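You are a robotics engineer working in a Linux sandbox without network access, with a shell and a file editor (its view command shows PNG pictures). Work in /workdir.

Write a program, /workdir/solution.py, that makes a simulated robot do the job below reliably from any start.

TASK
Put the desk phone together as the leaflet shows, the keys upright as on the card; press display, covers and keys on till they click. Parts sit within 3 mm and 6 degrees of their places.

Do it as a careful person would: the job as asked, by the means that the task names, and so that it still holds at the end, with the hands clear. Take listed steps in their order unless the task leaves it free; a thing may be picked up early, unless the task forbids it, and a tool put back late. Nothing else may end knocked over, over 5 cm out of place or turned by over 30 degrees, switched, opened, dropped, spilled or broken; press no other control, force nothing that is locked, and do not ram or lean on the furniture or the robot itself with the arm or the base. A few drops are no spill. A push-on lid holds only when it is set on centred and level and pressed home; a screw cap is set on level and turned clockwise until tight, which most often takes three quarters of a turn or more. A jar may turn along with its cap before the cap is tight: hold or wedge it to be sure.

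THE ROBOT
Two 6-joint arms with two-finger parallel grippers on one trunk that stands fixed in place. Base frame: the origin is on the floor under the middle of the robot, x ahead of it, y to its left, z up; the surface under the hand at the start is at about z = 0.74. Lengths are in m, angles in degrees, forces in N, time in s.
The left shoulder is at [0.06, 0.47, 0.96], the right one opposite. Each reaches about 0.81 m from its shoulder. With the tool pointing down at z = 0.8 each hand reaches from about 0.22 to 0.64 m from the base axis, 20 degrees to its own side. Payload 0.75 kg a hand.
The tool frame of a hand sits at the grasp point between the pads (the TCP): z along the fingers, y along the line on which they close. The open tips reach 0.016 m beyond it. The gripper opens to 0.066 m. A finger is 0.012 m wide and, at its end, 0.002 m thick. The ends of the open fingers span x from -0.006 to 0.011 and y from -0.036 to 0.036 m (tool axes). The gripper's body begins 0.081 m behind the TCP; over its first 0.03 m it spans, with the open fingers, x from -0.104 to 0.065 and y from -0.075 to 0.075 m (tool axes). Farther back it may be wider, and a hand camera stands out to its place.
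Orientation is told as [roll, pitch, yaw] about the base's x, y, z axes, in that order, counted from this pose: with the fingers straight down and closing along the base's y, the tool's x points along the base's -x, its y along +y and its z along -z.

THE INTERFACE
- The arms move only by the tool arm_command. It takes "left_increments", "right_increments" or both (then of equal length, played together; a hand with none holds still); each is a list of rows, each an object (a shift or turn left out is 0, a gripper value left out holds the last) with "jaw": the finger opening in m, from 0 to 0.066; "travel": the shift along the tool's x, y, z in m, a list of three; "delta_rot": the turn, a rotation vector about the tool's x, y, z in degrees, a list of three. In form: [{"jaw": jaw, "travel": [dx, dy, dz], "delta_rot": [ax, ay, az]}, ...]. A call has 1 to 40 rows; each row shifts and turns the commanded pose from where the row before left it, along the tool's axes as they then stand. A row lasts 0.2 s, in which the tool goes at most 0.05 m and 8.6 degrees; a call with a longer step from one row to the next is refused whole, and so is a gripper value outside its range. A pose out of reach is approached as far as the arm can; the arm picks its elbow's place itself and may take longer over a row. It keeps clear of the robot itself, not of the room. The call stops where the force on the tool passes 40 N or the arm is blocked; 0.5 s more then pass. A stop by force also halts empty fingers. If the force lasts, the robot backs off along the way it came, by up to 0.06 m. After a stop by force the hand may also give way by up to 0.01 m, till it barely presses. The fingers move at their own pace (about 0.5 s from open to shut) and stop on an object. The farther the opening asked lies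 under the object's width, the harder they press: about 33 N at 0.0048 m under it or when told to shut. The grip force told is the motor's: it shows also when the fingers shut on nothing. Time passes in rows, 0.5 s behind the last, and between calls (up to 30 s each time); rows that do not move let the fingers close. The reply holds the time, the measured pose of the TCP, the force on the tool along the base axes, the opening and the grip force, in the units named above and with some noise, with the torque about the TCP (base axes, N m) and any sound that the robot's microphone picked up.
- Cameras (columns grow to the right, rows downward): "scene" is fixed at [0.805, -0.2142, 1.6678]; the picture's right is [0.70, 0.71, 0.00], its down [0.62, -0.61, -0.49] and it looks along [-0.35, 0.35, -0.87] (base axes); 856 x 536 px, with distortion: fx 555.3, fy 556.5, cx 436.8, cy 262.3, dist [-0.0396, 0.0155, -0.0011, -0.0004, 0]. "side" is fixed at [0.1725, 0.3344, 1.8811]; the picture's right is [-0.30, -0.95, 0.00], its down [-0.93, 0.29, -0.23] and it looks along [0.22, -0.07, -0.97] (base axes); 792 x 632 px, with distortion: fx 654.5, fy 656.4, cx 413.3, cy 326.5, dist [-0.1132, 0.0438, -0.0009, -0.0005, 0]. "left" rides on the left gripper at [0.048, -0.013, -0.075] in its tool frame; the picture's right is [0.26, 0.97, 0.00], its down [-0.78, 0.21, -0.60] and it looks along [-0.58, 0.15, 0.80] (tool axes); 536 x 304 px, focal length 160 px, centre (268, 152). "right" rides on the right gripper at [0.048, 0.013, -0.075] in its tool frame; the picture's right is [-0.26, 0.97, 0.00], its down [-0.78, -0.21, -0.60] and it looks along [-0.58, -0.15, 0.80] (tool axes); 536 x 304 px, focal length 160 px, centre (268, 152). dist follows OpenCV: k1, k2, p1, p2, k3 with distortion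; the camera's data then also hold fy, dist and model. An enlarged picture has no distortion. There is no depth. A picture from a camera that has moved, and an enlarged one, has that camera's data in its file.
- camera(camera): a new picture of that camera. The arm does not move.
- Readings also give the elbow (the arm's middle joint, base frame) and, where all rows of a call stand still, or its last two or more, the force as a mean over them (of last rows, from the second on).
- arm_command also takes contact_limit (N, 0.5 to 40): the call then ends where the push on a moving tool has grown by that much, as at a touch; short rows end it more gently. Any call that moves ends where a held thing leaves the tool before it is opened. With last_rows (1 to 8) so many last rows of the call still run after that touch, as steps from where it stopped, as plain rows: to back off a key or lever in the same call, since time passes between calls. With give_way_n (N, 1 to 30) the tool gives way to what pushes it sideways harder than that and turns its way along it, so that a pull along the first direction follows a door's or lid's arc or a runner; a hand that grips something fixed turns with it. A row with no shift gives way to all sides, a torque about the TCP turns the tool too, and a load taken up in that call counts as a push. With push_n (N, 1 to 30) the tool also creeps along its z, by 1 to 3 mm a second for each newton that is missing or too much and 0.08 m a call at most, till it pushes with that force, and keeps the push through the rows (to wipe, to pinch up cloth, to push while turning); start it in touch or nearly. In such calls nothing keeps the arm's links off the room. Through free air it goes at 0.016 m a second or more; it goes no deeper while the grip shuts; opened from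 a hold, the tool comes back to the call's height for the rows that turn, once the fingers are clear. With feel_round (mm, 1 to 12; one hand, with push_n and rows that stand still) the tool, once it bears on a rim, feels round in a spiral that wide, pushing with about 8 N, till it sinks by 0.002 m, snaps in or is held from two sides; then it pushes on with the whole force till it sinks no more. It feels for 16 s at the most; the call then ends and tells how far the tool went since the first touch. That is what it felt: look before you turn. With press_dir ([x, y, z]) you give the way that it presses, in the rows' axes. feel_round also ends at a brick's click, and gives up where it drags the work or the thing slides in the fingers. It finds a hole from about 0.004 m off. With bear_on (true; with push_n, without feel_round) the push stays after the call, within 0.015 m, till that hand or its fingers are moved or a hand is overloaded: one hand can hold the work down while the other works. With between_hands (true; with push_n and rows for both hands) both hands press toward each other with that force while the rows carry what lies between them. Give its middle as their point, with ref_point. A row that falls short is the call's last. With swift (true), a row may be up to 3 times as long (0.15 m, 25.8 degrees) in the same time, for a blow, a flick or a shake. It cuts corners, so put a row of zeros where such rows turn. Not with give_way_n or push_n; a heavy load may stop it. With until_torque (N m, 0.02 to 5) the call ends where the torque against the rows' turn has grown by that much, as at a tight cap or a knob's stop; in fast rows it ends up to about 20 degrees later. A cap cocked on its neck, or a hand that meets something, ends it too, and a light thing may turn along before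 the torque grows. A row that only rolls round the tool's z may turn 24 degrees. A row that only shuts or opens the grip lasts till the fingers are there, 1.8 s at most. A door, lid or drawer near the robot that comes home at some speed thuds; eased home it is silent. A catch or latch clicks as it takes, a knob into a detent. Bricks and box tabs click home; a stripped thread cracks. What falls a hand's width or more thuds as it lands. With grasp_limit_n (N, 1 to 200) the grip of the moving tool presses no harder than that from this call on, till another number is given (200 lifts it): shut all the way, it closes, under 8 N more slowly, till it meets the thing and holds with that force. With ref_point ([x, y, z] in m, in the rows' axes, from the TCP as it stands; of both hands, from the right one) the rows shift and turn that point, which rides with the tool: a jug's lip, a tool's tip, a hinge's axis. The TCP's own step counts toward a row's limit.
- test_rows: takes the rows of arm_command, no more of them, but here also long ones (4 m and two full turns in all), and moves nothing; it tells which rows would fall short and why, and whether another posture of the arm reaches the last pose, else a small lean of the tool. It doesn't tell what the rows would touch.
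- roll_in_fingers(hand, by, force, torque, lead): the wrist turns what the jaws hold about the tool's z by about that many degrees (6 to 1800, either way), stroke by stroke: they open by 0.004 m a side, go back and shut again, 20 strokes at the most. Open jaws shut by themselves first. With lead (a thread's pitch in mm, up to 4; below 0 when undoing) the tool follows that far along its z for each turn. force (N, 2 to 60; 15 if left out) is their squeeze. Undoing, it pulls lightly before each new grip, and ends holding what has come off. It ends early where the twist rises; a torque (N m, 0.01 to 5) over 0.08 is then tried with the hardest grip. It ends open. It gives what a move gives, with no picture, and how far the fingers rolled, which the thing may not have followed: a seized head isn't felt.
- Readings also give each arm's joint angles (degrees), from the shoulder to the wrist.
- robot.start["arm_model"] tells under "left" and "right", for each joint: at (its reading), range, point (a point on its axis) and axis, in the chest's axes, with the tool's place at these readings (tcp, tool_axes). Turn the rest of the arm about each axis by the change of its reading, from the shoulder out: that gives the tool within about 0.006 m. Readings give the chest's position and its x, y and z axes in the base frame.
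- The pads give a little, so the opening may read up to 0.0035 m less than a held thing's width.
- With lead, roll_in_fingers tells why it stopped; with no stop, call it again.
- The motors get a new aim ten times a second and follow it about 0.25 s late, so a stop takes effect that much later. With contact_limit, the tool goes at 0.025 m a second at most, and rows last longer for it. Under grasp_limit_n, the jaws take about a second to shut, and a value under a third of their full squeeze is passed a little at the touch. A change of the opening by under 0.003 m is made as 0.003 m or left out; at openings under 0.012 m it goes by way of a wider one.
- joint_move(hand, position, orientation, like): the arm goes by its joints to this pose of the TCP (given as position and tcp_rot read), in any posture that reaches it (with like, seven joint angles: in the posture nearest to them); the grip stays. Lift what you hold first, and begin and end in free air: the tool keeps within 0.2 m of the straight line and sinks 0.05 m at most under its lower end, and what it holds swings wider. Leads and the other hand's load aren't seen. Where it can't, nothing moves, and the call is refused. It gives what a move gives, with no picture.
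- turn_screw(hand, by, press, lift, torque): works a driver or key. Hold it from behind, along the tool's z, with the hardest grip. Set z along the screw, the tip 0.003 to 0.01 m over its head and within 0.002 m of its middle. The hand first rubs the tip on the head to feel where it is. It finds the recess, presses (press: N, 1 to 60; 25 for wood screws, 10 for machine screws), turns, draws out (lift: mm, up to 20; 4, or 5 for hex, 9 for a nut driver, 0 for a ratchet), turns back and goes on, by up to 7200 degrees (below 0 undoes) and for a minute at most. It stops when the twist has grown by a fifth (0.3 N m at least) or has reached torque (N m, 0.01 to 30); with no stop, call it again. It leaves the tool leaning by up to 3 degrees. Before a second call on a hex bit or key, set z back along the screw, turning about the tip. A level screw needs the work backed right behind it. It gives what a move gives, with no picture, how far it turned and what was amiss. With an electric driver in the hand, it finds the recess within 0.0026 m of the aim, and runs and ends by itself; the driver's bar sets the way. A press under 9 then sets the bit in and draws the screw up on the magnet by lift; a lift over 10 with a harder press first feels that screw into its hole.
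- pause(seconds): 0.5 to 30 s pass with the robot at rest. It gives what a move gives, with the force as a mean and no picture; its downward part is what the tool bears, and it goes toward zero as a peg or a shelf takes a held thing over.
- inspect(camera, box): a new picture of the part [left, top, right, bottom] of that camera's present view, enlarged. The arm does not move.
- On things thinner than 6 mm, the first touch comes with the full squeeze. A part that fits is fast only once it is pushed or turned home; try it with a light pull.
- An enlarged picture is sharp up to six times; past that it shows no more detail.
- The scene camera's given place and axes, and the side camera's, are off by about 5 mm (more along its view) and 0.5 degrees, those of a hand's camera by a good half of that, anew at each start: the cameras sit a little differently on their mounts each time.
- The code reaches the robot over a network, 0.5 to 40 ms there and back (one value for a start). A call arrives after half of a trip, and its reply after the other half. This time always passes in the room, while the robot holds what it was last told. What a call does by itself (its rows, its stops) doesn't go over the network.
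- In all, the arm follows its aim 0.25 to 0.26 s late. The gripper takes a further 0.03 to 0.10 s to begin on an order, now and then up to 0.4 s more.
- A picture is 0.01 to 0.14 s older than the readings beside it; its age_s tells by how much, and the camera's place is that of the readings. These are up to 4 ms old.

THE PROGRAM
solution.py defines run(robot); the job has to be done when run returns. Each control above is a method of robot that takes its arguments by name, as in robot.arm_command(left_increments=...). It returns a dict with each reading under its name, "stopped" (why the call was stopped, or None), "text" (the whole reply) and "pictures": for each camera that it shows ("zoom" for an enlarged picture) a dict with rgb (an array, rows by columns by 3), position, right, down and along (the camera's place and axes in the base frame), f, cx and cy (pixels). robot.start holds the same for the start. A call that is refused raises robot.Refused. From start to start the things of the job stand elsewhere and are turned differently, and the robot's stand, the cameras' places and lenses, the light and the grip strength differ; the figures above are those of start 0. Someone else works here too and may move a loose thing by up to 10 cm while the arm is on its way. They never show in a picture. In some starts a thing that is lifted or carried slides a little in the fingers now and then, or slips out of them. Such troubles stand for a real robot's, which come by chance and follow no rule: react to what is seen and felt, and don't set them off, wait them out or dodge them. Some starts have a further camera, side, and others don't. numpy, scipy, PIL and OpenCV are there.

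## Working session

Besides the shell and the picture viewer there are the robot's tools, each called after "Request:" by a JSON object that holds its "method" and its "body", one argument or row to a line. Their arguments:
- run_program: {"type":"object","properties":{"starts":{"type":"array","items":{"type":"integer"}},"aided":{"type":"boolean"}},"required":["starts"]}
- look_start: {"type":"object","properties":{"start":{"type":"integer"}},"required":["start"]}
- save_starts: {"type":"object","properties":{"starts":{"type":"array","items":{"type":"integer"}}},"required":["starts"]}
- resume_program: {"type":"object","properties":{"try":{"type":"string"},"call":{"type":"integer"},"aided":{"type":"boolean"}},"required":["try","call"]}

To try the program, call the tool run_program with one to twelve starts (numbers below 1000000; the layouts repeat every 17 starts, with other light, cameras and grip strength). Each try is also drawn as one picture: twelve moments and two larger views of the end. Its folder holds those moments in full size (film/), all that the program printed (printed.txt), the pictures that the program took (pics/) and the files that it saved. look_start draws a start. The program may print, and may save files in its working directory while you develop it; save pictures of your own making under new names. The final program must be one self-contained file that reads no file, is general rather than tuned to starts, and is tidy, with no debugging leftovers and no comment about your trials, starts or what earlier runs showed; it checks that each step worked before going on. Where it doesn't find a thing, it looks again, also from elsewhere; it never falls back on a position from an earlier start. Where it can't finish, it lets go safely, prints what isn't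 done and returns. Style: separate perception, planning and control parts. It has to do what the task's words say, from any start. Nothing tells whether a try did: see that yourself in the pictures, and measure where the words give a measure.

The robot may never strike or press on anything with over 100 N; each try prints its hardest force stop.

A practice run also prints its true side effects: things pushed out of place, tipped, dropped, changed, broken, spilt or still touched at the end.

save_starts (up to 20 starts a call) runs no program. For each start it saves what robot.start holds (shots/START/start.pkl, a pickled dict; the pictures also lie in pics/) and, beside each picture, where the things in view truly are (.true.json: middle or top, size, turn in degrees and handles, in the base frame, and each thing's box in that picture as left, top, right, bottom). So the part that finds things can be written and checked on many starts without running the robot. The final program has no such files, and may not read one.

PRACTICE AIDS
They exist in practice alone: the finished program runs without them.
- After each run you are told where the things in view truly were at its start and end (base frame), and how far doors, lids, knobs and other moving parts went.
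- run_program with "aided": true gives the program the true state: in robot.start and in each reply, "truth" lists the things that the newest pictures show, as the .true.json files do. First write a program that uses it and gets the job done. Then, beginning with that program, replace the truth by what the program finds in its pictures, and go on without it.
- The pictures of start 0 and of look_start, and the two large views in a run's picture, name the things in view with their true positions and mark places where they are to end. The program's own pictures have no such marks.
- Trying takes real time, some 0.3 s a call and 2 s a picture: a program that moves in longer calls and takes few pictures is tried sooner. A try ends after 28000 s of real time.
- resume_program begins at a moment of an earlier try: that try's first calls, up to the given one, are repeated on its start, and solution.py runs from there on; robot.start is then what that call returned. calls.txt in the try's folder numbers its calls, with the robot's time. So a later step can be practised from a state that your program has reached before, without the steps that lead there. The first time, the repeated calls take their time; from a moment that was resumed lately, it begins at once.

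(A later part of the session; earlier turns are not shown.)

```bash
cd /workdir; cat src/g_control.py src/i_crew.py
```

```text
# ======================================================================================
# Control
# ======================================================================================

class Trouble(Exception):
    """A step did not work out; the table has to be looked over before another try."""


class Link:
    """The robot's calls, and the newest readings that they gave."""

    def __init__(self, robot):
        self.robot, self.readings = robot, robot.start
        self.clicks = 0

    def call(self, name, **arguments):
        try:
            reply = getattr(self.robot, name)(**arguments)
        except self.robot.Refused as refusal:
            raise Trouble(f"{name} was refused: {refusal}") from refusal
        if "left_position" in reply:
            self.readings = reply
        self.clicks += any(sound in str(reply.get("heard")) for sound in ("snap", "click"))
        return reply


class Arm:
    """Moves one arm in true coordinates, making up for its joints' friction."""

    OPEN = 66.0
    STILL = {"travel": [0, 0, 0]}
    LEAST_MOVE = np.array([0.03, 0.05, 0.1, 0.08, 0.08, 0.15]) * DEG
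    STIFFNESS = np.array([300, 330, 200, 100, 100, 50]) * 1000.0  # N mm per radian

    def __init__(self, link, side):
        self.link, self.side, self.hand = link, side, Hand(side)
        self.lens = link.robot.start["pictures"][side]
        self.reading_bias = self.told_tool()[:3, 3] - self.hand.told_tool(self.lens)[:3, 3]
        self.aim = self.joints()  # what the motors were last told
        self.astray = True  # after a stop, the aim is known only roughly
        self.learnt_lag = np.zeros((2, 6))

    def reading(self, name):
        return self.link.readings[f"{self.side}_{name}"]

    def told_tool(self):
        turn = Rotation.from_euler("xyz", self.reading("tcp_rot"), degrees=True).as_matrix()
        return pose(1000 * np.array(self.reading("position")), turn @ FINGERS_DOWN)

    def joints(self):
        return self.hand.kinematics.joints(shifted(self.told_tool(), -self.reading_bias))

    def tool(self):
        return self.hand.tool(self.joints())

    def gap(self):
        return 1000 * self.reading("finger_gap")

    def force(self):
        return np.array(self.link.readings.get(f"{self.side}_mean force", self.reading("contact_force")))

    # ---- pictures ----

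    def picture(self, points=None, margin=0.0):
        """The whole view, or the part of it that holds the points and a margin round them."""
        if points is None:
            return self.link.call("camera", camera=self.side)["pictures"][self.side]
        whole = self.blank_view()
        pixels = whole.pixels(points)
        border = margin * whole.f / norm(points - whole.eye).min()
        low, high = np.maximum(pixels.min(0) - border, 0), np.minimum(pixels.max(0) + border, whole.size)
        half = whole.size / 2 * np.clip(((high - low) / whole.size).max(), 1 / 6, 1)
        middle = np.clip((low + high) / 2, half, whole.size - half)
        frame = np.r_[middle - half, middle + half].round().astype(int)
        return self.link.call("inspect", camera=self.side, box=frame.tolist())["pictures"]["zoom"]

    def blank_view(self):
        """What the camera covers as the hand now stands, without taking a picture."""
        view = View(self.lens, self.tool() @ self.hand.mount)
        view.tool = self.tool()
        Fingers(self.gap()).cover(view, view.tool)
        return view

    def look(self, points=None, margin=0.0):
        picture = self.picture(points, margin)
        offset = self.told_tool()[:3, 3] - self.hand.told_tool(picture)[:3, 3]
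        self.reading_bias = self.reading_bias + 0.1 * np.clip(offset - self.reading_bias, -0.5, 0.5)
        return self.hand.view(picture, self.gap())

    # ---- motion ----

    def lag(self, q):
        """How far each joint trails its aim while its angle falls (row 0) or rises (row 1)."""
        load = (self.hand.kinematics.UPPER * np.sin(q[1]) + self.hand.kinematics.FORE * np.sin(q[1] + q[2]) - 450) / 100
        usual = np.array([[-0.2, -2.3 - 0.25 * load, -0.95 - 0.3 * load, -0.1, -0.15, -0.3],
                          [0.1, -0.1 - 0.2 * load, -0.05 - 0.05 * load, 0.15, 0.3, 0.25]])
        return usual * DEG + self.learnt_lag

    def play(self, aims, jaw=None, rest=0):
        """Sends joint aims as rows. Returns False if a stop cut them short."""
        rows, kinematics = [], self.hand.kinematics
        for aim in aims:
            aim = np.minimum(aim, kinematics.HIGHEST - 0.1 * DEG)
            before, after = kinematics.tool(self.aim), kinematics.tool(aim)
            distance, angle = gap_between(before, after)
            count = int(max(distance / 49, angle / (8.5 * DEG))) + 1
            shift, turn = (after - before)[:3, 3] / count, rot_vector(inverse(before) @ after) / count
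            for i in range(count):
                axes = before[:3, :3] @ rot(i * turn)
                rows.append({"travel": (shift @ axes / 1000).tolist(), "delta_rot": (turn / DEG).tolist()})
            self.aim = aim
        rows += [self.STILL] * max(rest, 0 if rows else 1)
        if jaw is not None:
            rows[0] = {**rows[0], "jaw": float(np.clip(jaw, 0, self.OPEN)) / 1000}
        for first in range(0, len(rows), 40):
            reply = self.link.call("arm_command", **{f"{self.side}_increments": rows[first:first + 40]})
            if reply["stopped"] or "out of reach" in reply["text"]:
                self.aim, self.astray = self.joints(), True
                return False
        return True

    def jump(self, tool):
        """A move through free air that also sets the motors' aim to a known value."""
        aim = self.hand.joints(tool)
        told = self.hand.kinematics.tool(aim)
        angles = Rotation.from_matrix(told[:3, :3] @ FINGERS_DOWN).as_euler("xyz", degrees=True)
        self.link.call("joint_move", hand=self.side, position=(told[:3, 3] / 1000).tolist(), orientation=angles.tolist())
        self.aim, self.astray = aim, False

    def follow(self, path, jaw=None, rest=0, extra=np.zeros(6)):
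        """Leads the joints along a path; one that has next to no way to go is left alone."""
        stands, aim, aims = self.joints(), self.aim, []
        rising, run = np.zeros(6, int), np.zeros(6)
        for q in path:
            moves = np.abs(q - stands) > self.LEAST_MOVE
            now = np.where(moves, q > stands, rising)
            run = np.where(now == rising, run, 0) + moves * np.abs(q - stands)
            rising, stands = now, np.where(moves, q, stands)
            aim = np.where(moves, q + self.lag(q)[rising, np.arange(6)] + extra, aim)
            aims.append(aim)
        if not self.play(aims, jaw, rest):
            return False
        miss = np.clip(stands - self.joints(), -0.5 * DEG, 0.5 * DEG)
        self.learnt_lag[rising, np.arange(6)] += 0.3 * miss * (run > 0.6 * DEG) * (self.force()[2] < 4)
        self.learnt_lag = np.clip(self.learnt_lag, -DEG, DEG)
        return True

    def move(self, target, stride=35, jaw=None, rest=0):
        return self.follow(self.hand.line(self.tool(), target, stride), jaw, rest)

    def fine_step(self, target, point, lever):
        """The joint step to a near pose that leaves the elbow alone, and what each joint does.

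        A turn counts as much as the shift that it makes at the end of the lever.
        """
        tool, weight = self.tool(), np.repeat((1.0, lever), 3)
        slopes = self.hand.slopes(self.joints(), point) * weight[:, None] * (1, 1, 0, 1, 1, 1)
        wanted = weight * step_from(target @ inverse(tool), carry(tool, point))
        return np.linalg.lstsq(slopes, wanted, rcond=1e-6)[0], slopes

    def line_up(self, target, point, lever, tolerance, tries):
        """Sets waist and wrist so that the shoulder alone will lower the tool to the target.

        Shoulder and elbow jump when they reverse, so they take no part. Returns the miss.
        """
        extra = np.zeros(6)
        for attempt in range(tries + 1):
            before = self.joints()
            step, slopes = self.fine_step(target, point, lever)
            step[1] = 0
            miss = norm(slopes @ step)
            if miss < tolerance or attempt == tries or not self.follow([before + step], extra=extra):
                return miss
            done = self.joints() - before
            extra = np.where(np.abs(done) < 0.4 * np.abs(step), extra + np.clip(step - done, -0.2 * DEG, 0.2 * DEG), 0)

    def lower(self, target, point):
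        """Lowers the point to the target's height by the shoulder alone. Returns what is left."""
        def above():
            return (carry(self.tool(), point) - carry(target, point))[2]

        if above() > 0.4:
            q = self.joints()
            step = np.eye(6)[1] * above() / -self.hand.slopes(q, point)[2, 1]
            self.follow([q + share * step for share in eased(above() / 4)])
        return above()

    def push(self, newtons, point):
        """Bears down harder with a point that already rests on something."""
        step = -newtons * self.hand.slopes(self.joints(), point)[2] / self.STIFFNESS
        return self.play([self.aim + step / 2, self.aim + step], rest=1)

    def feel_round(self, radius):
        """Lets the robot feel for the hole under the load. Its aim is then where it stands."""
        down = self.told_tool()[:3, :3].T @ -UP
        self.link.call("arm_command", **{f"{self.side}_increments": [self.STILL] * 2},
                       push_n=8, feel_round=radius, press_dir=down.tolist())
        self.aim, self.astray = self.joints(), True

    def relax(self):
        """Takes any push off, so that the joints' friction alone holds the arm."""
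        q = self.joints()
        self.play([(self.aim + q + self.lag(q).mean(0)) / 2, q + self.lag(q).mean(0)])

    def grip(self, jaw):
        self.play([], jaw)
        return self.gap()


# ======================================================================================
# The job
# ======================================================================================

@dataclass
class Load:
    thing: Thing
    grasp: Grasp
    held: np.ndarray  # the thing's pose in the tool's frame

    def present_grasp(self):
        return replace(self.grasp, tool=inverse(self.held))


class Crew:
    """Both arms and what they know. One works at a time, while the other waits aside."""

    PARKS = {"left": pose((255, 650, 1000), FINGERS_DOWN), "right": pose((255, -400, 1000), FINGERS_DOWN)}

    def __init__(self, robot):
        self.link, self.scene = Link(robot), Scene()
        self.arms = {side: Arm(self.link, side) for side in ("left", "right")}
        self.planner = Planner(self.scene, {side: arm.hand for side, arm in self.arms.items()})
        self.working, self.load = None, None

    @property
    def arm(self):
        return self.arms[self.working]

    def start(self):
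        for side in ("right", "left"):
            self.arms[side].jump(self.PARKS[side])

    def use(self, side):
        if self.working not in (None, side):
            self.park()
        self.working = side
        return self.arm

    def park(self):
        if self.working:
            self.travel(self.PARKS[self.working])
        self.working = None

    def travel(self, goal, jaw=Arm.OPEN, rest=0):
        """Takes the working hand to a pose through the air, with its load if it has one."""
        arm, load = self.arm, self.load
        if arm.astray:
            arm.move(raised(arm.tool(), 40), 12)
            arm.jump(raised(arm.tool(), 10))
        opening = arm.gap() if load else max(arm.gap(), jaw)
        path = self.planner.route(arm.side, arm.tool(), goal, opening, load)
        arrived = arm.follow(path, None if load else jaw, rest)
        self.check_grip()
        if not arrived:
            raise Trouble("the arm was stopped on its way")

    def load_pose(self):
        return self.arm.tool() @ self.load.held

    def check_grip(self):
        if self.load and self.arm.gap() < self.load.grasp.width - 4.2:
            thing, self.load.thing.frame = self.load.thing, levelled(self.load_pose())
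            thing.lost, self.load = True, None
            raise Trouble(f"the {thing.name} has slipped out")

    def past_load(self, view):
        return view.behind(self.load.thing.kind.shape, view.tool @ self.load.held) if self.load else view

    def look_at(self, target, distance, points=None, margin=0.0, swerve=0.0):
        """Brings the nearer hand over a place and takes a picture; a loaded hand looks itself."""
        sides = sorted(self.arms, key=lambda side: norm(self.arms[side].hand.kinematics.shoulder - target)
                       - 120 * (side == self.working))
        side, tool = self.planner.viewpoint(target, distance, [self.working] if self.load else sides, swerve)
        if side is None:
            return None
        self.use(side)
        self.travel(tool, rest=1)
        return self.past_load(self.arm.look(points, margin))


class Surveyor:
    """Calibrates the hands and finds the parts."""

    SWEEPS = {"left": (680, 430, 180), "right": (-70, -320)}
    # Places of the camera, and the ways that its side of the hand faces.
    EYES_OVER_BOARD = (((-40, 0, 230), (-1, 0, 0)), ((0, 30, 160), (-0.3, 1, 0)), ((0, -30, 160), (-0.3, -1, 0)))
    EYES = {"left": (((460, 330, 1020), (-1, 0, 0)), ((300, 280, 960), (-0.5, 0, 1)), ((400, 650, 1020), (-1, 0.5, 0))),
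            "right": (((330, -60, 1080), (0, 0, 1)), ((420, 30, 1020), (0, 0, 1)), ((520, -150, 1060), (0, 0, 1)),
                      ((300, -250, 1100), (0.5, 0, 1)), ((330, 60, 950), (-0.5, 0, 1)))}
    ENOUGH = 0.58  # support from which on a fit is believed

    def __init__(self, crew):
        self.crew, self.scene = crew, crew.scene

    def view_from(self, side, eye, target, back, points=None, margin=0.0):
        hand = self.crew.arms[side].hand
        tool = hand.aimed(np.array(eye, float), target, np.array(back, float))
        if hand.room(tool) < 4 * DEG or self.scene.hand_clearance(tool, Arm.OPEN, ()) < -12:
            return None
        self.crew.use(side)
        self.crew.travel(tool, rest=1)
        return self.crew.arm.look(points, margin)

    # ---- calibration ----

    def calibrate(self):
        for arm in self.crew.arms.values():
            fingers = Fingers(arm.gap()).points
            tips = carry(arm.tool(), fingers[fingers[:, 2] > -7])
            any(arm.hand.find_mount([arm.picture(), arm.picture(tips, 6)], arm.gap()) for _ in range(3))
        for _ in range(3):
            for arm in self.crew.arms.values():
                arm.hand.errors = np.zeros(9)
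            board = self.find_board()
            if board is not None and self.calibrate_on(board):
                return
        raise Trouble("the hands could not be calibrated on the board")

    def find_board(self):
        for x, y in ((380, 420), (380, 180), (380, 650), (540, 420), (540, 180), (360, 0)):
            view = self.view_from("left", (min(x - 40, 450), max(y, 130), 1060), (x, y, TABLE), (-1, 0.27, 0))
            for guess in TableMap([view]).candidates(BOARD, KINDS["board"].tint)[:2] if view else ():
                fits = [(locate([view], [(BOARD, start)], view.tool[:3, 3], spread(7, 3.5)), start)
                        for start in (guess @ pose(turn=rot_z(turn * np.pi / 2)) for turn in range(4))]
                fit, start = max(fits, key=lambda pair: pair[0].support)
                note("board", x, y, [round(f.support, 2) for f, _ in fits])  #D
                if fit.support > 0.45:
                    return levelled(fit.motion @ start)
        return None

    def calibrate_on(self, board):
        """Views the board from many sides. The last view tells whether it has lain still."""
        over = [(board[:3, 3] + offset, back) for offset, back in self.EYES_OVER_BOARD]
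        stations = [("left", *eye) for eye in (*over, *self.EYES["left"])]
        stations += [("right", *eye) for eye in self.EYES["right"]] + stations[:1]
        sightings = []
        for number, (side, eye, back) in enumerate(stations):
            hand = self.crew.arms[side].hand
            first = all(sighting.hand is not hand for sighting in sightings)
            view = self.view_from(side, eye, board[:3, 3], back, carry(board, BOARD.corners), 60 if first else 25)
            if view is None:
                continue
            prior = spread(7, 3.5) if first else spread(5, 1.5)
            found = locate([view], [(BOARD, board)], view.tool[:3, 3], prior).motion @ board
            fit = refine([view], [(BOARD, found)], found[:3, 3], spread(10, 3), reaches=(4, 3, 3))
            found = fit.motion @ found
            note("cal", side, round(fit.support, 2), off(found, board), quiet=True)  #D
            if number == len(stations) - 1 and (fit.support < self.ENOUGH or gap_between(found, board)[0] > 3):
                return False
            if fit.support >= self.ENOUGH:
                sightings.append(Sighting.of(hand, view, found, fit.information))
                board = calibrate(sightings, board)
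        note("errors", [(a.hand.errors[:6] / DEG, a.hand.errors[6:]) for a in self.crew.arms.values()], len(sightings))  #D
        return all(sum(s.hand is arm.hand for s in sightings) >= 3 for arm in self.crew.arms.values())

    # ---- finding parts ----

    def find(self, things):
        """Looks for those of the things that are lost: round where they were, then everywhere."""
        for attempt in range(5):
            lost = [thing for thing in things if thing.lost]
            if not lost:
                return
            note("FIND", attempt, [thing.name for thing in lost] if len(lost) < 20 else "all")  #D
            if self.crew.load or (attempt % 2 == 0 and all(thing.frame is not None for thing in lost)):
                table_map = TableMap([view for thing in lost for view in self.around(thing.frame, attempt) if view])
            else:
                table_map = self.sweep(attempt)
            guesses = self.guesses(table_map, lost, attempt)
            if self.scene.map is None:
                self.scene.use_map(table_map)
            for kind, guess in sorted(guesses, key=lambda pair: pair[1][1, 3]):
                if any(thing.lost and thing.kind.name == kind.name for thing in lost):
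                    self.examine(kind, guess, (0, 0.6, -0.6)[attempt % 3])

    def around(self, frame, attempt):
        for turn in (0, 120, 240):
            aside = rot_z((turn + 40 * attempt) * DEG)[:, 0] * (60 + 15 * attempt)
            yield self.crew.look_at(levelled(frame)[:3, 3] + aside, 290)

    def sweep(self, attempt):
        views, aside = [], (0, 0, 60, -60, 100)[attempt]
        for side in sorted(self.SWEEPS, key=lambda side: side != self.crew.working):
            for row, y in enumerate(self.SWEEPS[side]):
                for x in (260, 390, 520, 650)[::-1 if row % 2 else 1]:
                    eye = (np.clip(x - 40, 260, 418 + 0.1 * x), aside + (y if x < 500 or y != -70 else -170), 1040)
                    back = (-1, 0.27 if side == "left" else -0.27, 0)
                    views.append(self.view_from(side, eye, (x, y + aside, TABLE), back))
        return TableMap([view for view in views if view])

    def guesses(self, table_map, lost, spare):
        """Where on a map the lost things may lie, the largest first; with some spare guesses."""
        for body in self.scene.bodies(self.crew.load and self.crew.load.thing):
            table_map.claim(*body)
        guesses = []
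        for kind in KINDS.values():
            count = sum(thing.kind.name == kind.name for thing in lost)
            for rank, guess in enumerate(table_map.candidates(kind.shape, kind.tint)[:count + spare] if count else ()):
                guesses.append((kind, guess))
                if rank < count:
                    table_map.claim(kind.shape, guess)
        return guesses

    def examine(self, kind, guess, swerve):
        """Takes a close look at a guess, and enters the thing in the scene if it is there."""
        shape, size = kind.shape, kind.size
        view = self.crew.look_at(carry(guess, shape.middle), 150 + 0.8 * size, carry(guess, shape.corners), 14, swerve)
        if view is None:
            return
        parts = self.scene.phone_parts() if kind.name == "tub" else [(shape, np.eye(4))]
        turns = (0, 45, 90, 135) if size < 20 else (0, 90, 180, 270) if size > 130 else (0, 180)[:3 - min(kind.turns, 2)]
        prior = spread((5, 5, 1.5), (0.4, 0.4, 15 if size < 20 else 3))
        starts = [guess @ pose(turn=rot_z(turn * DEG)) for turn in turns]
        fits = [(locate([view], [(part, start @ place) for part, place in parts], carry(start, shape.middle), prior), start)
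                for start in starts]
        fit, start = max(fits, key=lambda pair: pair[0].support)
        name, frame = kind.name, fit.motion @ start
        shown("examine " + kind.name, view, [(shape, frame)], [round(f.support, 2) for f, _ in fits], frame, kind)  #D
        if fit.support >= self.ENOUGH and kind.name == "key":
            name, frame = read_key(view, frame)
        if fit.support >= self.ENOUGH and name and (name == "tub" or not self.scene.things[name].fitted):
            self.scene.enter(self.scene.things[name], levelled(frame))
```

```bash
cd /workdir; cat src/h_plan.py
```

```text
# ======================================================================================
# Planning
# ======================================================================================

@dataclass(eq=False)
class Thing:
    name: str
    kind: Kind
    frame: np.ndarray = None  # where it was last seen
    lost: bool = True
    fitted: bool = False  # it is the tub, or sits in it

    @property
    def body(self):
        return self.kind.shape, self.frame

    @property
    def corners(self):
        return carry(self.frame, self.kind.shape.corners)


@functools.cache
def gripper_points(opening):
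    """Points on the fingers and the gripper's body, and the room that each should keep."""
    rows = [(x, side * (opening / 2 + y), 15.6 - up, 0.04 * up)
            for up in (0, 2, 4, 7, 10, 14, 19, 25, 32, 42, 54)
            for x in np.linspace(-0.8 - 0.364 * up, 8.9 + 0.194 * up, 3)
            for y in (0.1 * up, 1.5 + 0.458 * up) for side in (1, -1)]
    rows += [(x, side * (opening / 2 + y), -51, 3) for x in (-26, 29) for y in (6, 28) for side in (1, -1)]
    rows += [(x, y, -81, 4) for x in (-104, -60, 0, 65) for y in np.linspace(-75, 75, 9)]
    rows += [(x, y, -72, 3) for x in (40, 56) for y in (-24, 0, 24)]
    rows += [(x, y, -130, 4) for x in (-125, 60) for y in (-60, 0, 60)]
    table = np.array(rows)
    return table[:, :3], table[:, 3]


class Scene:
    """What is known of the table: the things on it, and the room that is free round them."""

    NEAR_LIMIT, SIDE_LIMITS = 180.0, (-520.0, 900.0)
    LEAFLET_SLOPE = 65 * DEG

    def __init__(self):
        self.things = {name: Thing(name, kind) for name, kind in PARTS.items()}
        self.tub, self.board = self.things["tub"], self.things["board"]
        self.tub.fitted = True
        self.map, self.far_edge = None, ([0.0], [600.0])

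    def use_map(self, table_map):
        self.map = table_map
        self.far_edge = (table_map.places[0, :, 1], table_map.far_edge())

    def bodies(self, without=None):
        return [thing.body for thing in self.things.values()
                if thing is not without and not (self.tub if thing.fitted else thing).lost]

    def phone(self):
        return [thing for thing in self.things.values() if thing.fitted]

    def phone_parts(self):
        """The shapes of the tub and of all that sits in it, with their poses in the tub."""
        return [(thing.kind.shape, np.eye(4) if thing is self.tub else inverse(self.tub.frame) @ thing.frame)
                for thing in self.phone()]

    def enter(self, thing, frame):
        """Notes where a thing has been seen. What sits on it goes along."""
        for rider in self.phone():
            if rider is not thing and thing in (self.tub, self.carrier(rider)):
                rider.frame = frame @ inverse(thing.frame) @ rider.frame
        thing.frame, thing.lost = frame, False

    def base(self, thing):
        """What a part sits on."""
        return self.board if thing.kind.name in ("key", "display") else self.tub

    def carrier(self, thing):
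        """What a fitted part is one body with: the board has some play in the tub."""
        return thing if thing is self.board else self.base(thing)

    def seats(self, thing):
        """The poses in which a part is home."""
        base = self.base(thing)
        return same_ways(thing.kind, base.frame @ pose(np.subtract(thing.kind.seat, base.kind.seat)))

    def clearance(self, points, bodies, enough=15.0):
        """How far each point is from the bodies, the table, the leaflet and the robot's stand."""
        x, y, z = points.T
        ramp = (np.interp(y, *self.far_edge) - x) * np.sin(self.LEAFLET_SLOPE) + (z - TABLE) * np.cos(self.LEAFLET_SLOPE)
        distance = np.minimum.reduce([z - TABLE, ramp, x - self.NEAR_LIMIT, y - self.SIDE_LIMITS[0],
                                      self.SIDE_LIMITS[1] - y, np.full(len(x), enough)])
        for shape, frame in bodies:
            local = carry(inverse(frame), points)
            near = ((local > shape.low - enough) & (local < shape.high + enough)).all(1)
            if near.any():
                distance[near] = np.minimum(distance[near], shape.distance(local[near]))
        return distance

    def hand_clearance(self, tool, opening, bodies):
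        points, margins = gripper_points(round(opening))
        return (self.clearance(carry(tool, points), bodies) - margins).min()

    def free_room(self, thing):
        """For each cell of the map, how far it is from anything but that thing."""
        taken = self.map.blocked()
        for other in self.things.values():
            if other is not thing and (other is self.tub or not other.fitted):
                taken |= self.map.under(*other.body, 0)
        return cv2.distanceTransform((~taken).astype(np.uint8), cv2.DIST_L2, 5) * self.map.CELL


def same_ways(kind, frame):
    return [frame @ pose(turn=rot_z(2 * np.pi * i / kind.turns)) for i in range(kind.turns)]


@dataclass(eq=False)
class Grasp:
    tool: np.ndarray  # the tool's pose in the part's frame
    width: float
    span: float  # the least opening that goes round the part
    cost: float = 0.0

    @property
    def askew(self):
        return self.span > self.width


@functools.cache
def grasps_for(shape, grips, askew):
    """The ways to hold a part, the fingers leaning within the gripped faces; best first.

    Fingers that stand askew to the faces, or short of their middle, reach farther, but only
    serve to fetch the part.
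    """
    leans = (-55, -50, -43, -36, -28) if askew else (0, -10, 10, -20, 20, -28, 28, -36, 36, -43, -50)
    skews = (-40, -28, -15, 0, 15, 28, 40) if askew else (0,)
    grasps = []
    for grip, flip, lean, skew in itertools.product(grips, (0, 180), leans, skews):
        heading = rot_z((grip.facing + flip + skew) * DEG)
        turn = heading @ FINGERS_DOWN @ rot_y(lean * DEG)
        for short in {0, askew * grip.slack * max(1 - abs(skew) / 50, 0)}:
            tool = pose(grip.place - short * heading[:, 0] + turn @ (grip.overlap * UP - Fingers.TIP), turn)
            cost = grip.cost + (lean / 18) ** 2 + abs(skew) / 2 + 1.5 * short
            for span in np.arange(grip.width + 1, Arm.OPEN - 6, 1.5) if askew else (grip.width,):
                points, margins = gripper_points(round(span + 4))
                if (shape.distance(carry(tool, points)) - margins).min() > 0.5:
                    grasps.append(Grasp(tool, grip.width, span, cost))
                    break
    return sorted(grasps, key=lambda grasp: grasp.cost)


@functools.cache
def seat_grasps(name):
    """The grasps that have room at a part's seat, among the parts that are fitted before it."""
    kind = PARTS[name]
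    earlier = [PARTS[other] for other in ("tub", *ORDER[:ORDER.index(name)])]

    def has_room(grasp):
        points, margins = gripper_points(round(grasp.span + 3))
        points = carry(grasp.tool, points) + kind.seat
        return all((other.shape.distance(points - other.seat) - margins).min() > -0.5 for other in earlier)

    return [grasp for grasp in grasps_for(kind.shape, kind.grips, False) if has_room(grasp)]


@dataclass
class Plan:
    """A hand takes a part that lies at `start` by a grasp, and leaves it at `end`."""
    cost: float
    side: str = None
    grasp: Grasp = None
    start: np.ndarray = None
    end: np.ndarray = None
    home: bool = False


class Planner:
    """Chooses grasps, places to set things down, places to look from and ways through the air."""

    RELAY_COST = 4.0

    def __init__(self, scene, hands):
        self.scene, self.hands = scene, hands

    def reach_cost(self, side, tool, seated):
        """How near the arm's limits a pose is. At a seat it needs some room to press."""
        room = self.hands[side].room(tool) / DEG - (3.2 if seated else 0)
        return np.where(room > 0.3, 40 / (np.abs(room) + 2.5), np.inf)

    def pose_cost(self, side, thing, grasp, frame, seated):
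        """How awkward it is to hold a part at a pose, and to open the fingers there."""
        tool = frame @ grasp.tool
        cost = self.reach_cost(side, tool, seated)
        if cost == np.inf:
            return np.inf
        opening = min(grasp.span + (3 if seated else 6), Arm.OPEN)
        clear = self.scene.hand_clearance(tool, opening, self.scene.bodies(thing))
        return cost + 6 / (clear + 1.5) if clear > -0.5 else np.inf

    def can_seat(self, side, thing, grasp, seat):
        """Whether a part that may have slid in the fingers can still be brought to its seat."""
        tool = seat @ grasp.tool
        clear = self.scene.hand_clearance(tool, grasp.span, self.scene.bodies(thing))
        return self.hands[side].room(tool) > 0.5 * DEG and clear > -1.3

    def best_way(self, side, thing, grasp, frames, seated=False):
        return min(((self.pose_cost(side, thing, grasp, frame, seated), frame) for frame in frames),
                   key=lambda pair: pair[0], default=(np.inf, None))

    def options(self, thing, frames, seated=False, askew=False):
        """A plan for each hand and grasp that can hold a part at one of the poses; best first."""
        found = []
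        for side, grasp in itertools.product(self.hands, grasps_for(thing.kind.shape, thing.kind.grips, askew)):
            cost, frame = self.best_way(side, thing, grasp, frames, seated)
            if cost < np.inf:
                found.append(Plan(cost + grasp.cost, side, grasp, frame, frame))
        return sorted(found, key=lambda plan: plan.cost)

    def direct(self, thing, frame, endings):
        """The best plan that takes a part from a pose straight to its seat."""
        best = Plan(np.inf)
        for ending in endings:
            if ending.cost + 1 < best.cost:
                more, start = self.best_way(ending.side, thing, ending.grasp, same_ways(thing.kind, frame))
                if ending.cost + more < best.cost:
                    best = replace(ending, cost=ending.cost + more, start=start, home=True)
        return best

    def spots(self, thing, sides, count):
        """Poses in which a part could lie clear of all else, within easy reach of the given arms."""
        table_map, shape = self.scene.map, thing.kind.shape
        places, room = table_map.places[..., :2], self.scene.free_room(thing)
        reach = np.max([norm(places - self.hands[side].kinematics.shoulder[:2]) for side in sides], 0)
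        worth = (np.minimum(room - shape.high[:2].min(), 40) - 0.3 * np.maximum(reach - 530, 0)
                 - 0.02 * norm(places - thing.frame[:2, 3]) - 0.4 * np.maximum(300 - places[..., 0], 0))
        worth[room < shape.high[:2].min() + 6] = -np.inf
        frames = []
        while count and worth.max() > -np.inf:
            spot, count = places[np.unravel_index(worth.argmax(), worth.shape)], count - 1
            worth[norm(places - spot) < 60] = -np.inf
            turned = [flat_pose(*spot, TABLE, yaw * 30 * DEG) for yaw in range(12 // thing.kind.turns)]
            frames += [frame for frame in turned if room[table_map.under(shape, frame, 0)].min() > 6]
        return frames

    def plan(self, thing):
        """Takes a part to its seat, or else to a spot from which it can be taken there."""
        endings = self.options(thing, self.scene.seats(thing), seated=True)
        best = self.direct(thing, thing.frame, endings)
        if not endings or best.cost < endings[0].cost + self.RELAY_COST + 6:
            return best
        ways = same_ways(thing.kind, thing.frame)
        starts = self.options(thing, ways)
        if not starts or starts[0].cost > 16:
            starts = sorted(starts + self.options(thing, ways, askew=True), key=lambda plan: plan.cost)
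        for side in self.hands:
            mine = [start for start in starts if start.side == side][:4]
            for end in self.spots(thing, {side, endings[0].side}, 7) if mine else ():
                onward = self.direct(thing, end, endings[:8]).cost + self.RELAY_COST
                for start in mine:
                    if onward + start.cost < best.cost:
                        more, way = self.best_way(side, thing, start.grasp, same_ways(thing.kind, end))
                        if onward + start.cost + more < best.cost:
                            best = replace(start, cost=onward + start.cost + more, end=way)
        return best

    def seat_costs(self, tub):
        """How awkward to reach the seats that are still empty would be, with the tub at a pose."""
        costs = []
        for thing in self.scene.things.values():
            if not thing.fitted:
                grasps = seat_grasps(thing.name)
                tools = tub @ pose(thing.kind.seat) @ np.array([grasp.tool for grasp in grasps])
                reach = np.min([self.reach_cost(side, tools, True) for side in self.hands], 0)
                costs.append(min((reach + [grasp.cost for grasp in grasps]).min(), 40))
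        return np.array(costs)

    def tub_shift(self):
        """A plan to slide the tub a little, if some of its seats are hard to reach where it stands."""
        tub, costs = self.scene.tub, self.seat_costs(self.scene.tub.frame)
        if costs.max() < 9:
            return None
        room, ends = self.scene.free_room(tub), []
        for x, y, yaw in itertools.product(range(-36, 37, 12), range(-36, 37, 12), (0, -10, 10, -20, 20)):
            way = [shifted(tub.frame, (share * x, share * y, 0)) @ pose(turn=rot_z(share * yaw * DEG)) for share in (1, 0.5)]
            if np.hypot(x, y) < 39 and all(room[self.scene.map.under(TUB, frame, 0)].min() > 3 for frame in way):
                after = self.seat_costs(way[0])
                ends.append((after.max() + after.mean() + np.hypot(x, y) / 40 + abs(yaw) / 24, way[0]))
        starts = self.options(tub, [tub.frame])
        for cost, end in sorted(ends, key=lambda pair: pair[0]):
            for start in starts if cost < costs.max() + costs.mean() - 1.5 else ():
                if self.reach_cost(start.side, end @ start.grasp.tool, False) < 6:
                    return replace(start, end=end)
        return None

    def resting_place(self, side, thing, grasp):
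        """A pose on the table at which a hand can leave the part that it holds, if there is one."""
        frames = [way for frame in self.spots(thing, [side], 6) for way in same_ways(thing.kind, frame)]
        cost, frame = self.best_way(side, thing, grasp, frames)
        return frame if cost < np.inf else None

    def opening(self, thing, grasp, frame, least):
        """The widest useful opening of the fingers round a part at a pose."""
        for play in (9, 7, 5, 4, 3, 2):
            opening = min(grasp.span + 2 * play, Arm.OPEN)
            bodies = [*self.scene.bodies(thing), (thing.kind.shape, frame)]
            if play > least and self.scene.hand_clearance(frame @ grasp.tool, opening, bodies) > 1 + play / 4:
                return opening
        return min(grasp.span + 2 * least, Arm.OPEN)

    def pressing(self, point, working):
        """An arm, and a pose of its tool with the fingertips on a point."""
        choices = []
        for side, lean, yaw in itertools.product(self.hands, (0, -15, -28, -40), (0, -25, 25)):
            hand = self.hands[side]
            x, y, _ = point - hand.kinematics.shoulder
            turn = rot_z(np.arctan2(y, x) + yaw * DEG) @ FINGERS_DOWN @ rot_y(lean * DEG)
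            tool = pose(point - turn @ Fingers.TIP + 5 * abs(np.sin(lean * DEG)) * UP, turn)
            awkward = 40 * DEG / max(hand.room(tool), 1e-3) + (lean / 18) ** 2 + abs(yaw) / 50 + 2 * (side != working)
            choices.append((awkward, side, tool))
        return min(choices, key=lambda choice: choice[0])[1:]

    def viewpoint(self, target, distance, sides, swerve=0.0):
        """An arm, and a pose of its tool, that show a target from as nearly above as may be."""
        for slant, side in itertools.product(np.array([10, 22, 34, 45, 55]) * DEG, sides):
            hand = self.hands[side]
            back = rot_z(swerve) @ unit((hand.kinematics.shoulder - target) * (1, 1, 0))
            for lean, facing in ((slant, back), (-slant, back), (slant, np.array([-1.0, 0, 0]))):
                tool = hand.aimed(target + distance * (np.sin(lean) * back + np.cos(lean) * UP), target, facing)
                if hand.room(tool) > 6 * DEG and self.scene.hand_clearance(tool, Arm.OPEN, self.scene.bodies()) > 9:
                    return side, tool
        return None, None

    def outlook(self, side, blank, thing, held, seat):
        """A pose over a seat from which the phone shows well past the carried part."""
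        hand, shape = self.hands[side], thing.kind.shape
        phone = [part.body for part in self.scene.phone()]
        view, best = blank.behind(shape, blank.tool @ held), (-np.inf, raised(seat, 50) @ inverse(held))
        asides = [(0, 0, 0)] + [rot_z(turn * 45 * DEG)[:, 0] * far for turn in range(8) for far in (60, 120)]
        for aside, height in itertools.product(asides, (50, 90)):
            tool = shifted(seat, aside + height * UP) @ inverse(held)
            load = carry(tool @ held, shape.corners)
            if hand.room(tool) < 2 * DEG or min(self.scene.hand_clearance(tool, 40, ()), self.scene.clearance(load, ()).min()) < 8:
                continue
            view.camera = tool @ hand.mount
            points, along, weight, *_ = visible_edges(view, phone)
            slopes = pixel_slopes(view, points, across_edges(view, points, along)[2], seat[:3, 3])
            doubt = np.linalg.inv((slopes.T * weight / 6) @ slopes + np.linalg.inv(spread(3, (0.4, 0.4, 2))))
            worth = -np.sqrt(doubt[0, 0] + doubt[1, 1] + 80**2 * doubt[5, 5]) - 0.002 * (norm(np.array(aside)) + height)
            best = max(best, (worth, tool), key=lambda pair: pair[0])
        return best[1]

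    def route(self, side, start, goal, opening, load=None):
        """Joint angles along a clear way: straight up, across as low as is safe, straight down."""
        hand, bodies = self.hands[side], self.scene.bodies(load and load.thing)
        points, margins = gripper_points(round(opening))
        if load:
            more = carry(load.held, load.thing.kind.shape.points[::7])
            points, margins = np.vstack([points, more]), np.r_[margins, np.zeros(len(more))]
        best = (-np.inf, None)
        for height, inward in ((55, 0), (75, 0), (55, 1), (110, 0), (90, 1), (160, 1)):
            a, b = (raised(tool, max(TABLE + height - carry(tool, points)[:, 2].min(), 0)) for tool in (start, goal))
            stops = [hand.joints(a), hand.joints(b)]
            if inward:
                via = hand.joints(pose(hand.kinematics.shoulder + (400, 0, max(a[2, 3], b[2, 3]) - 960), FINGERS_DOWN))
                via[[0, 5]] = np.mean(stops, 0)[[0, 5]]
                stops.insert(1, via)
            across = [q for ends in zip(stops, stops[1:]) for q in hand.swing(*ends)]
            least = [(self.scene.clearance(carry(hand.tool(q), points), bodies) - margins).min()
                     for q in (stops[0], *across)]
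            spare = min(least) - min(least[0], least[-1], 10) + 2
            path = [*(hand.line(start, a, 30) if a[2, 3] > start[2, 3] + 1 else ()), *across,
                    *(hand.line(b, goal, 25) if b[2, 3] > goal[2, 3] + 1 else ())]
            best = max(best, (spare, path), key=lambda pair: pair[0])
            if spare > 0:
                break
        return best[1]
```

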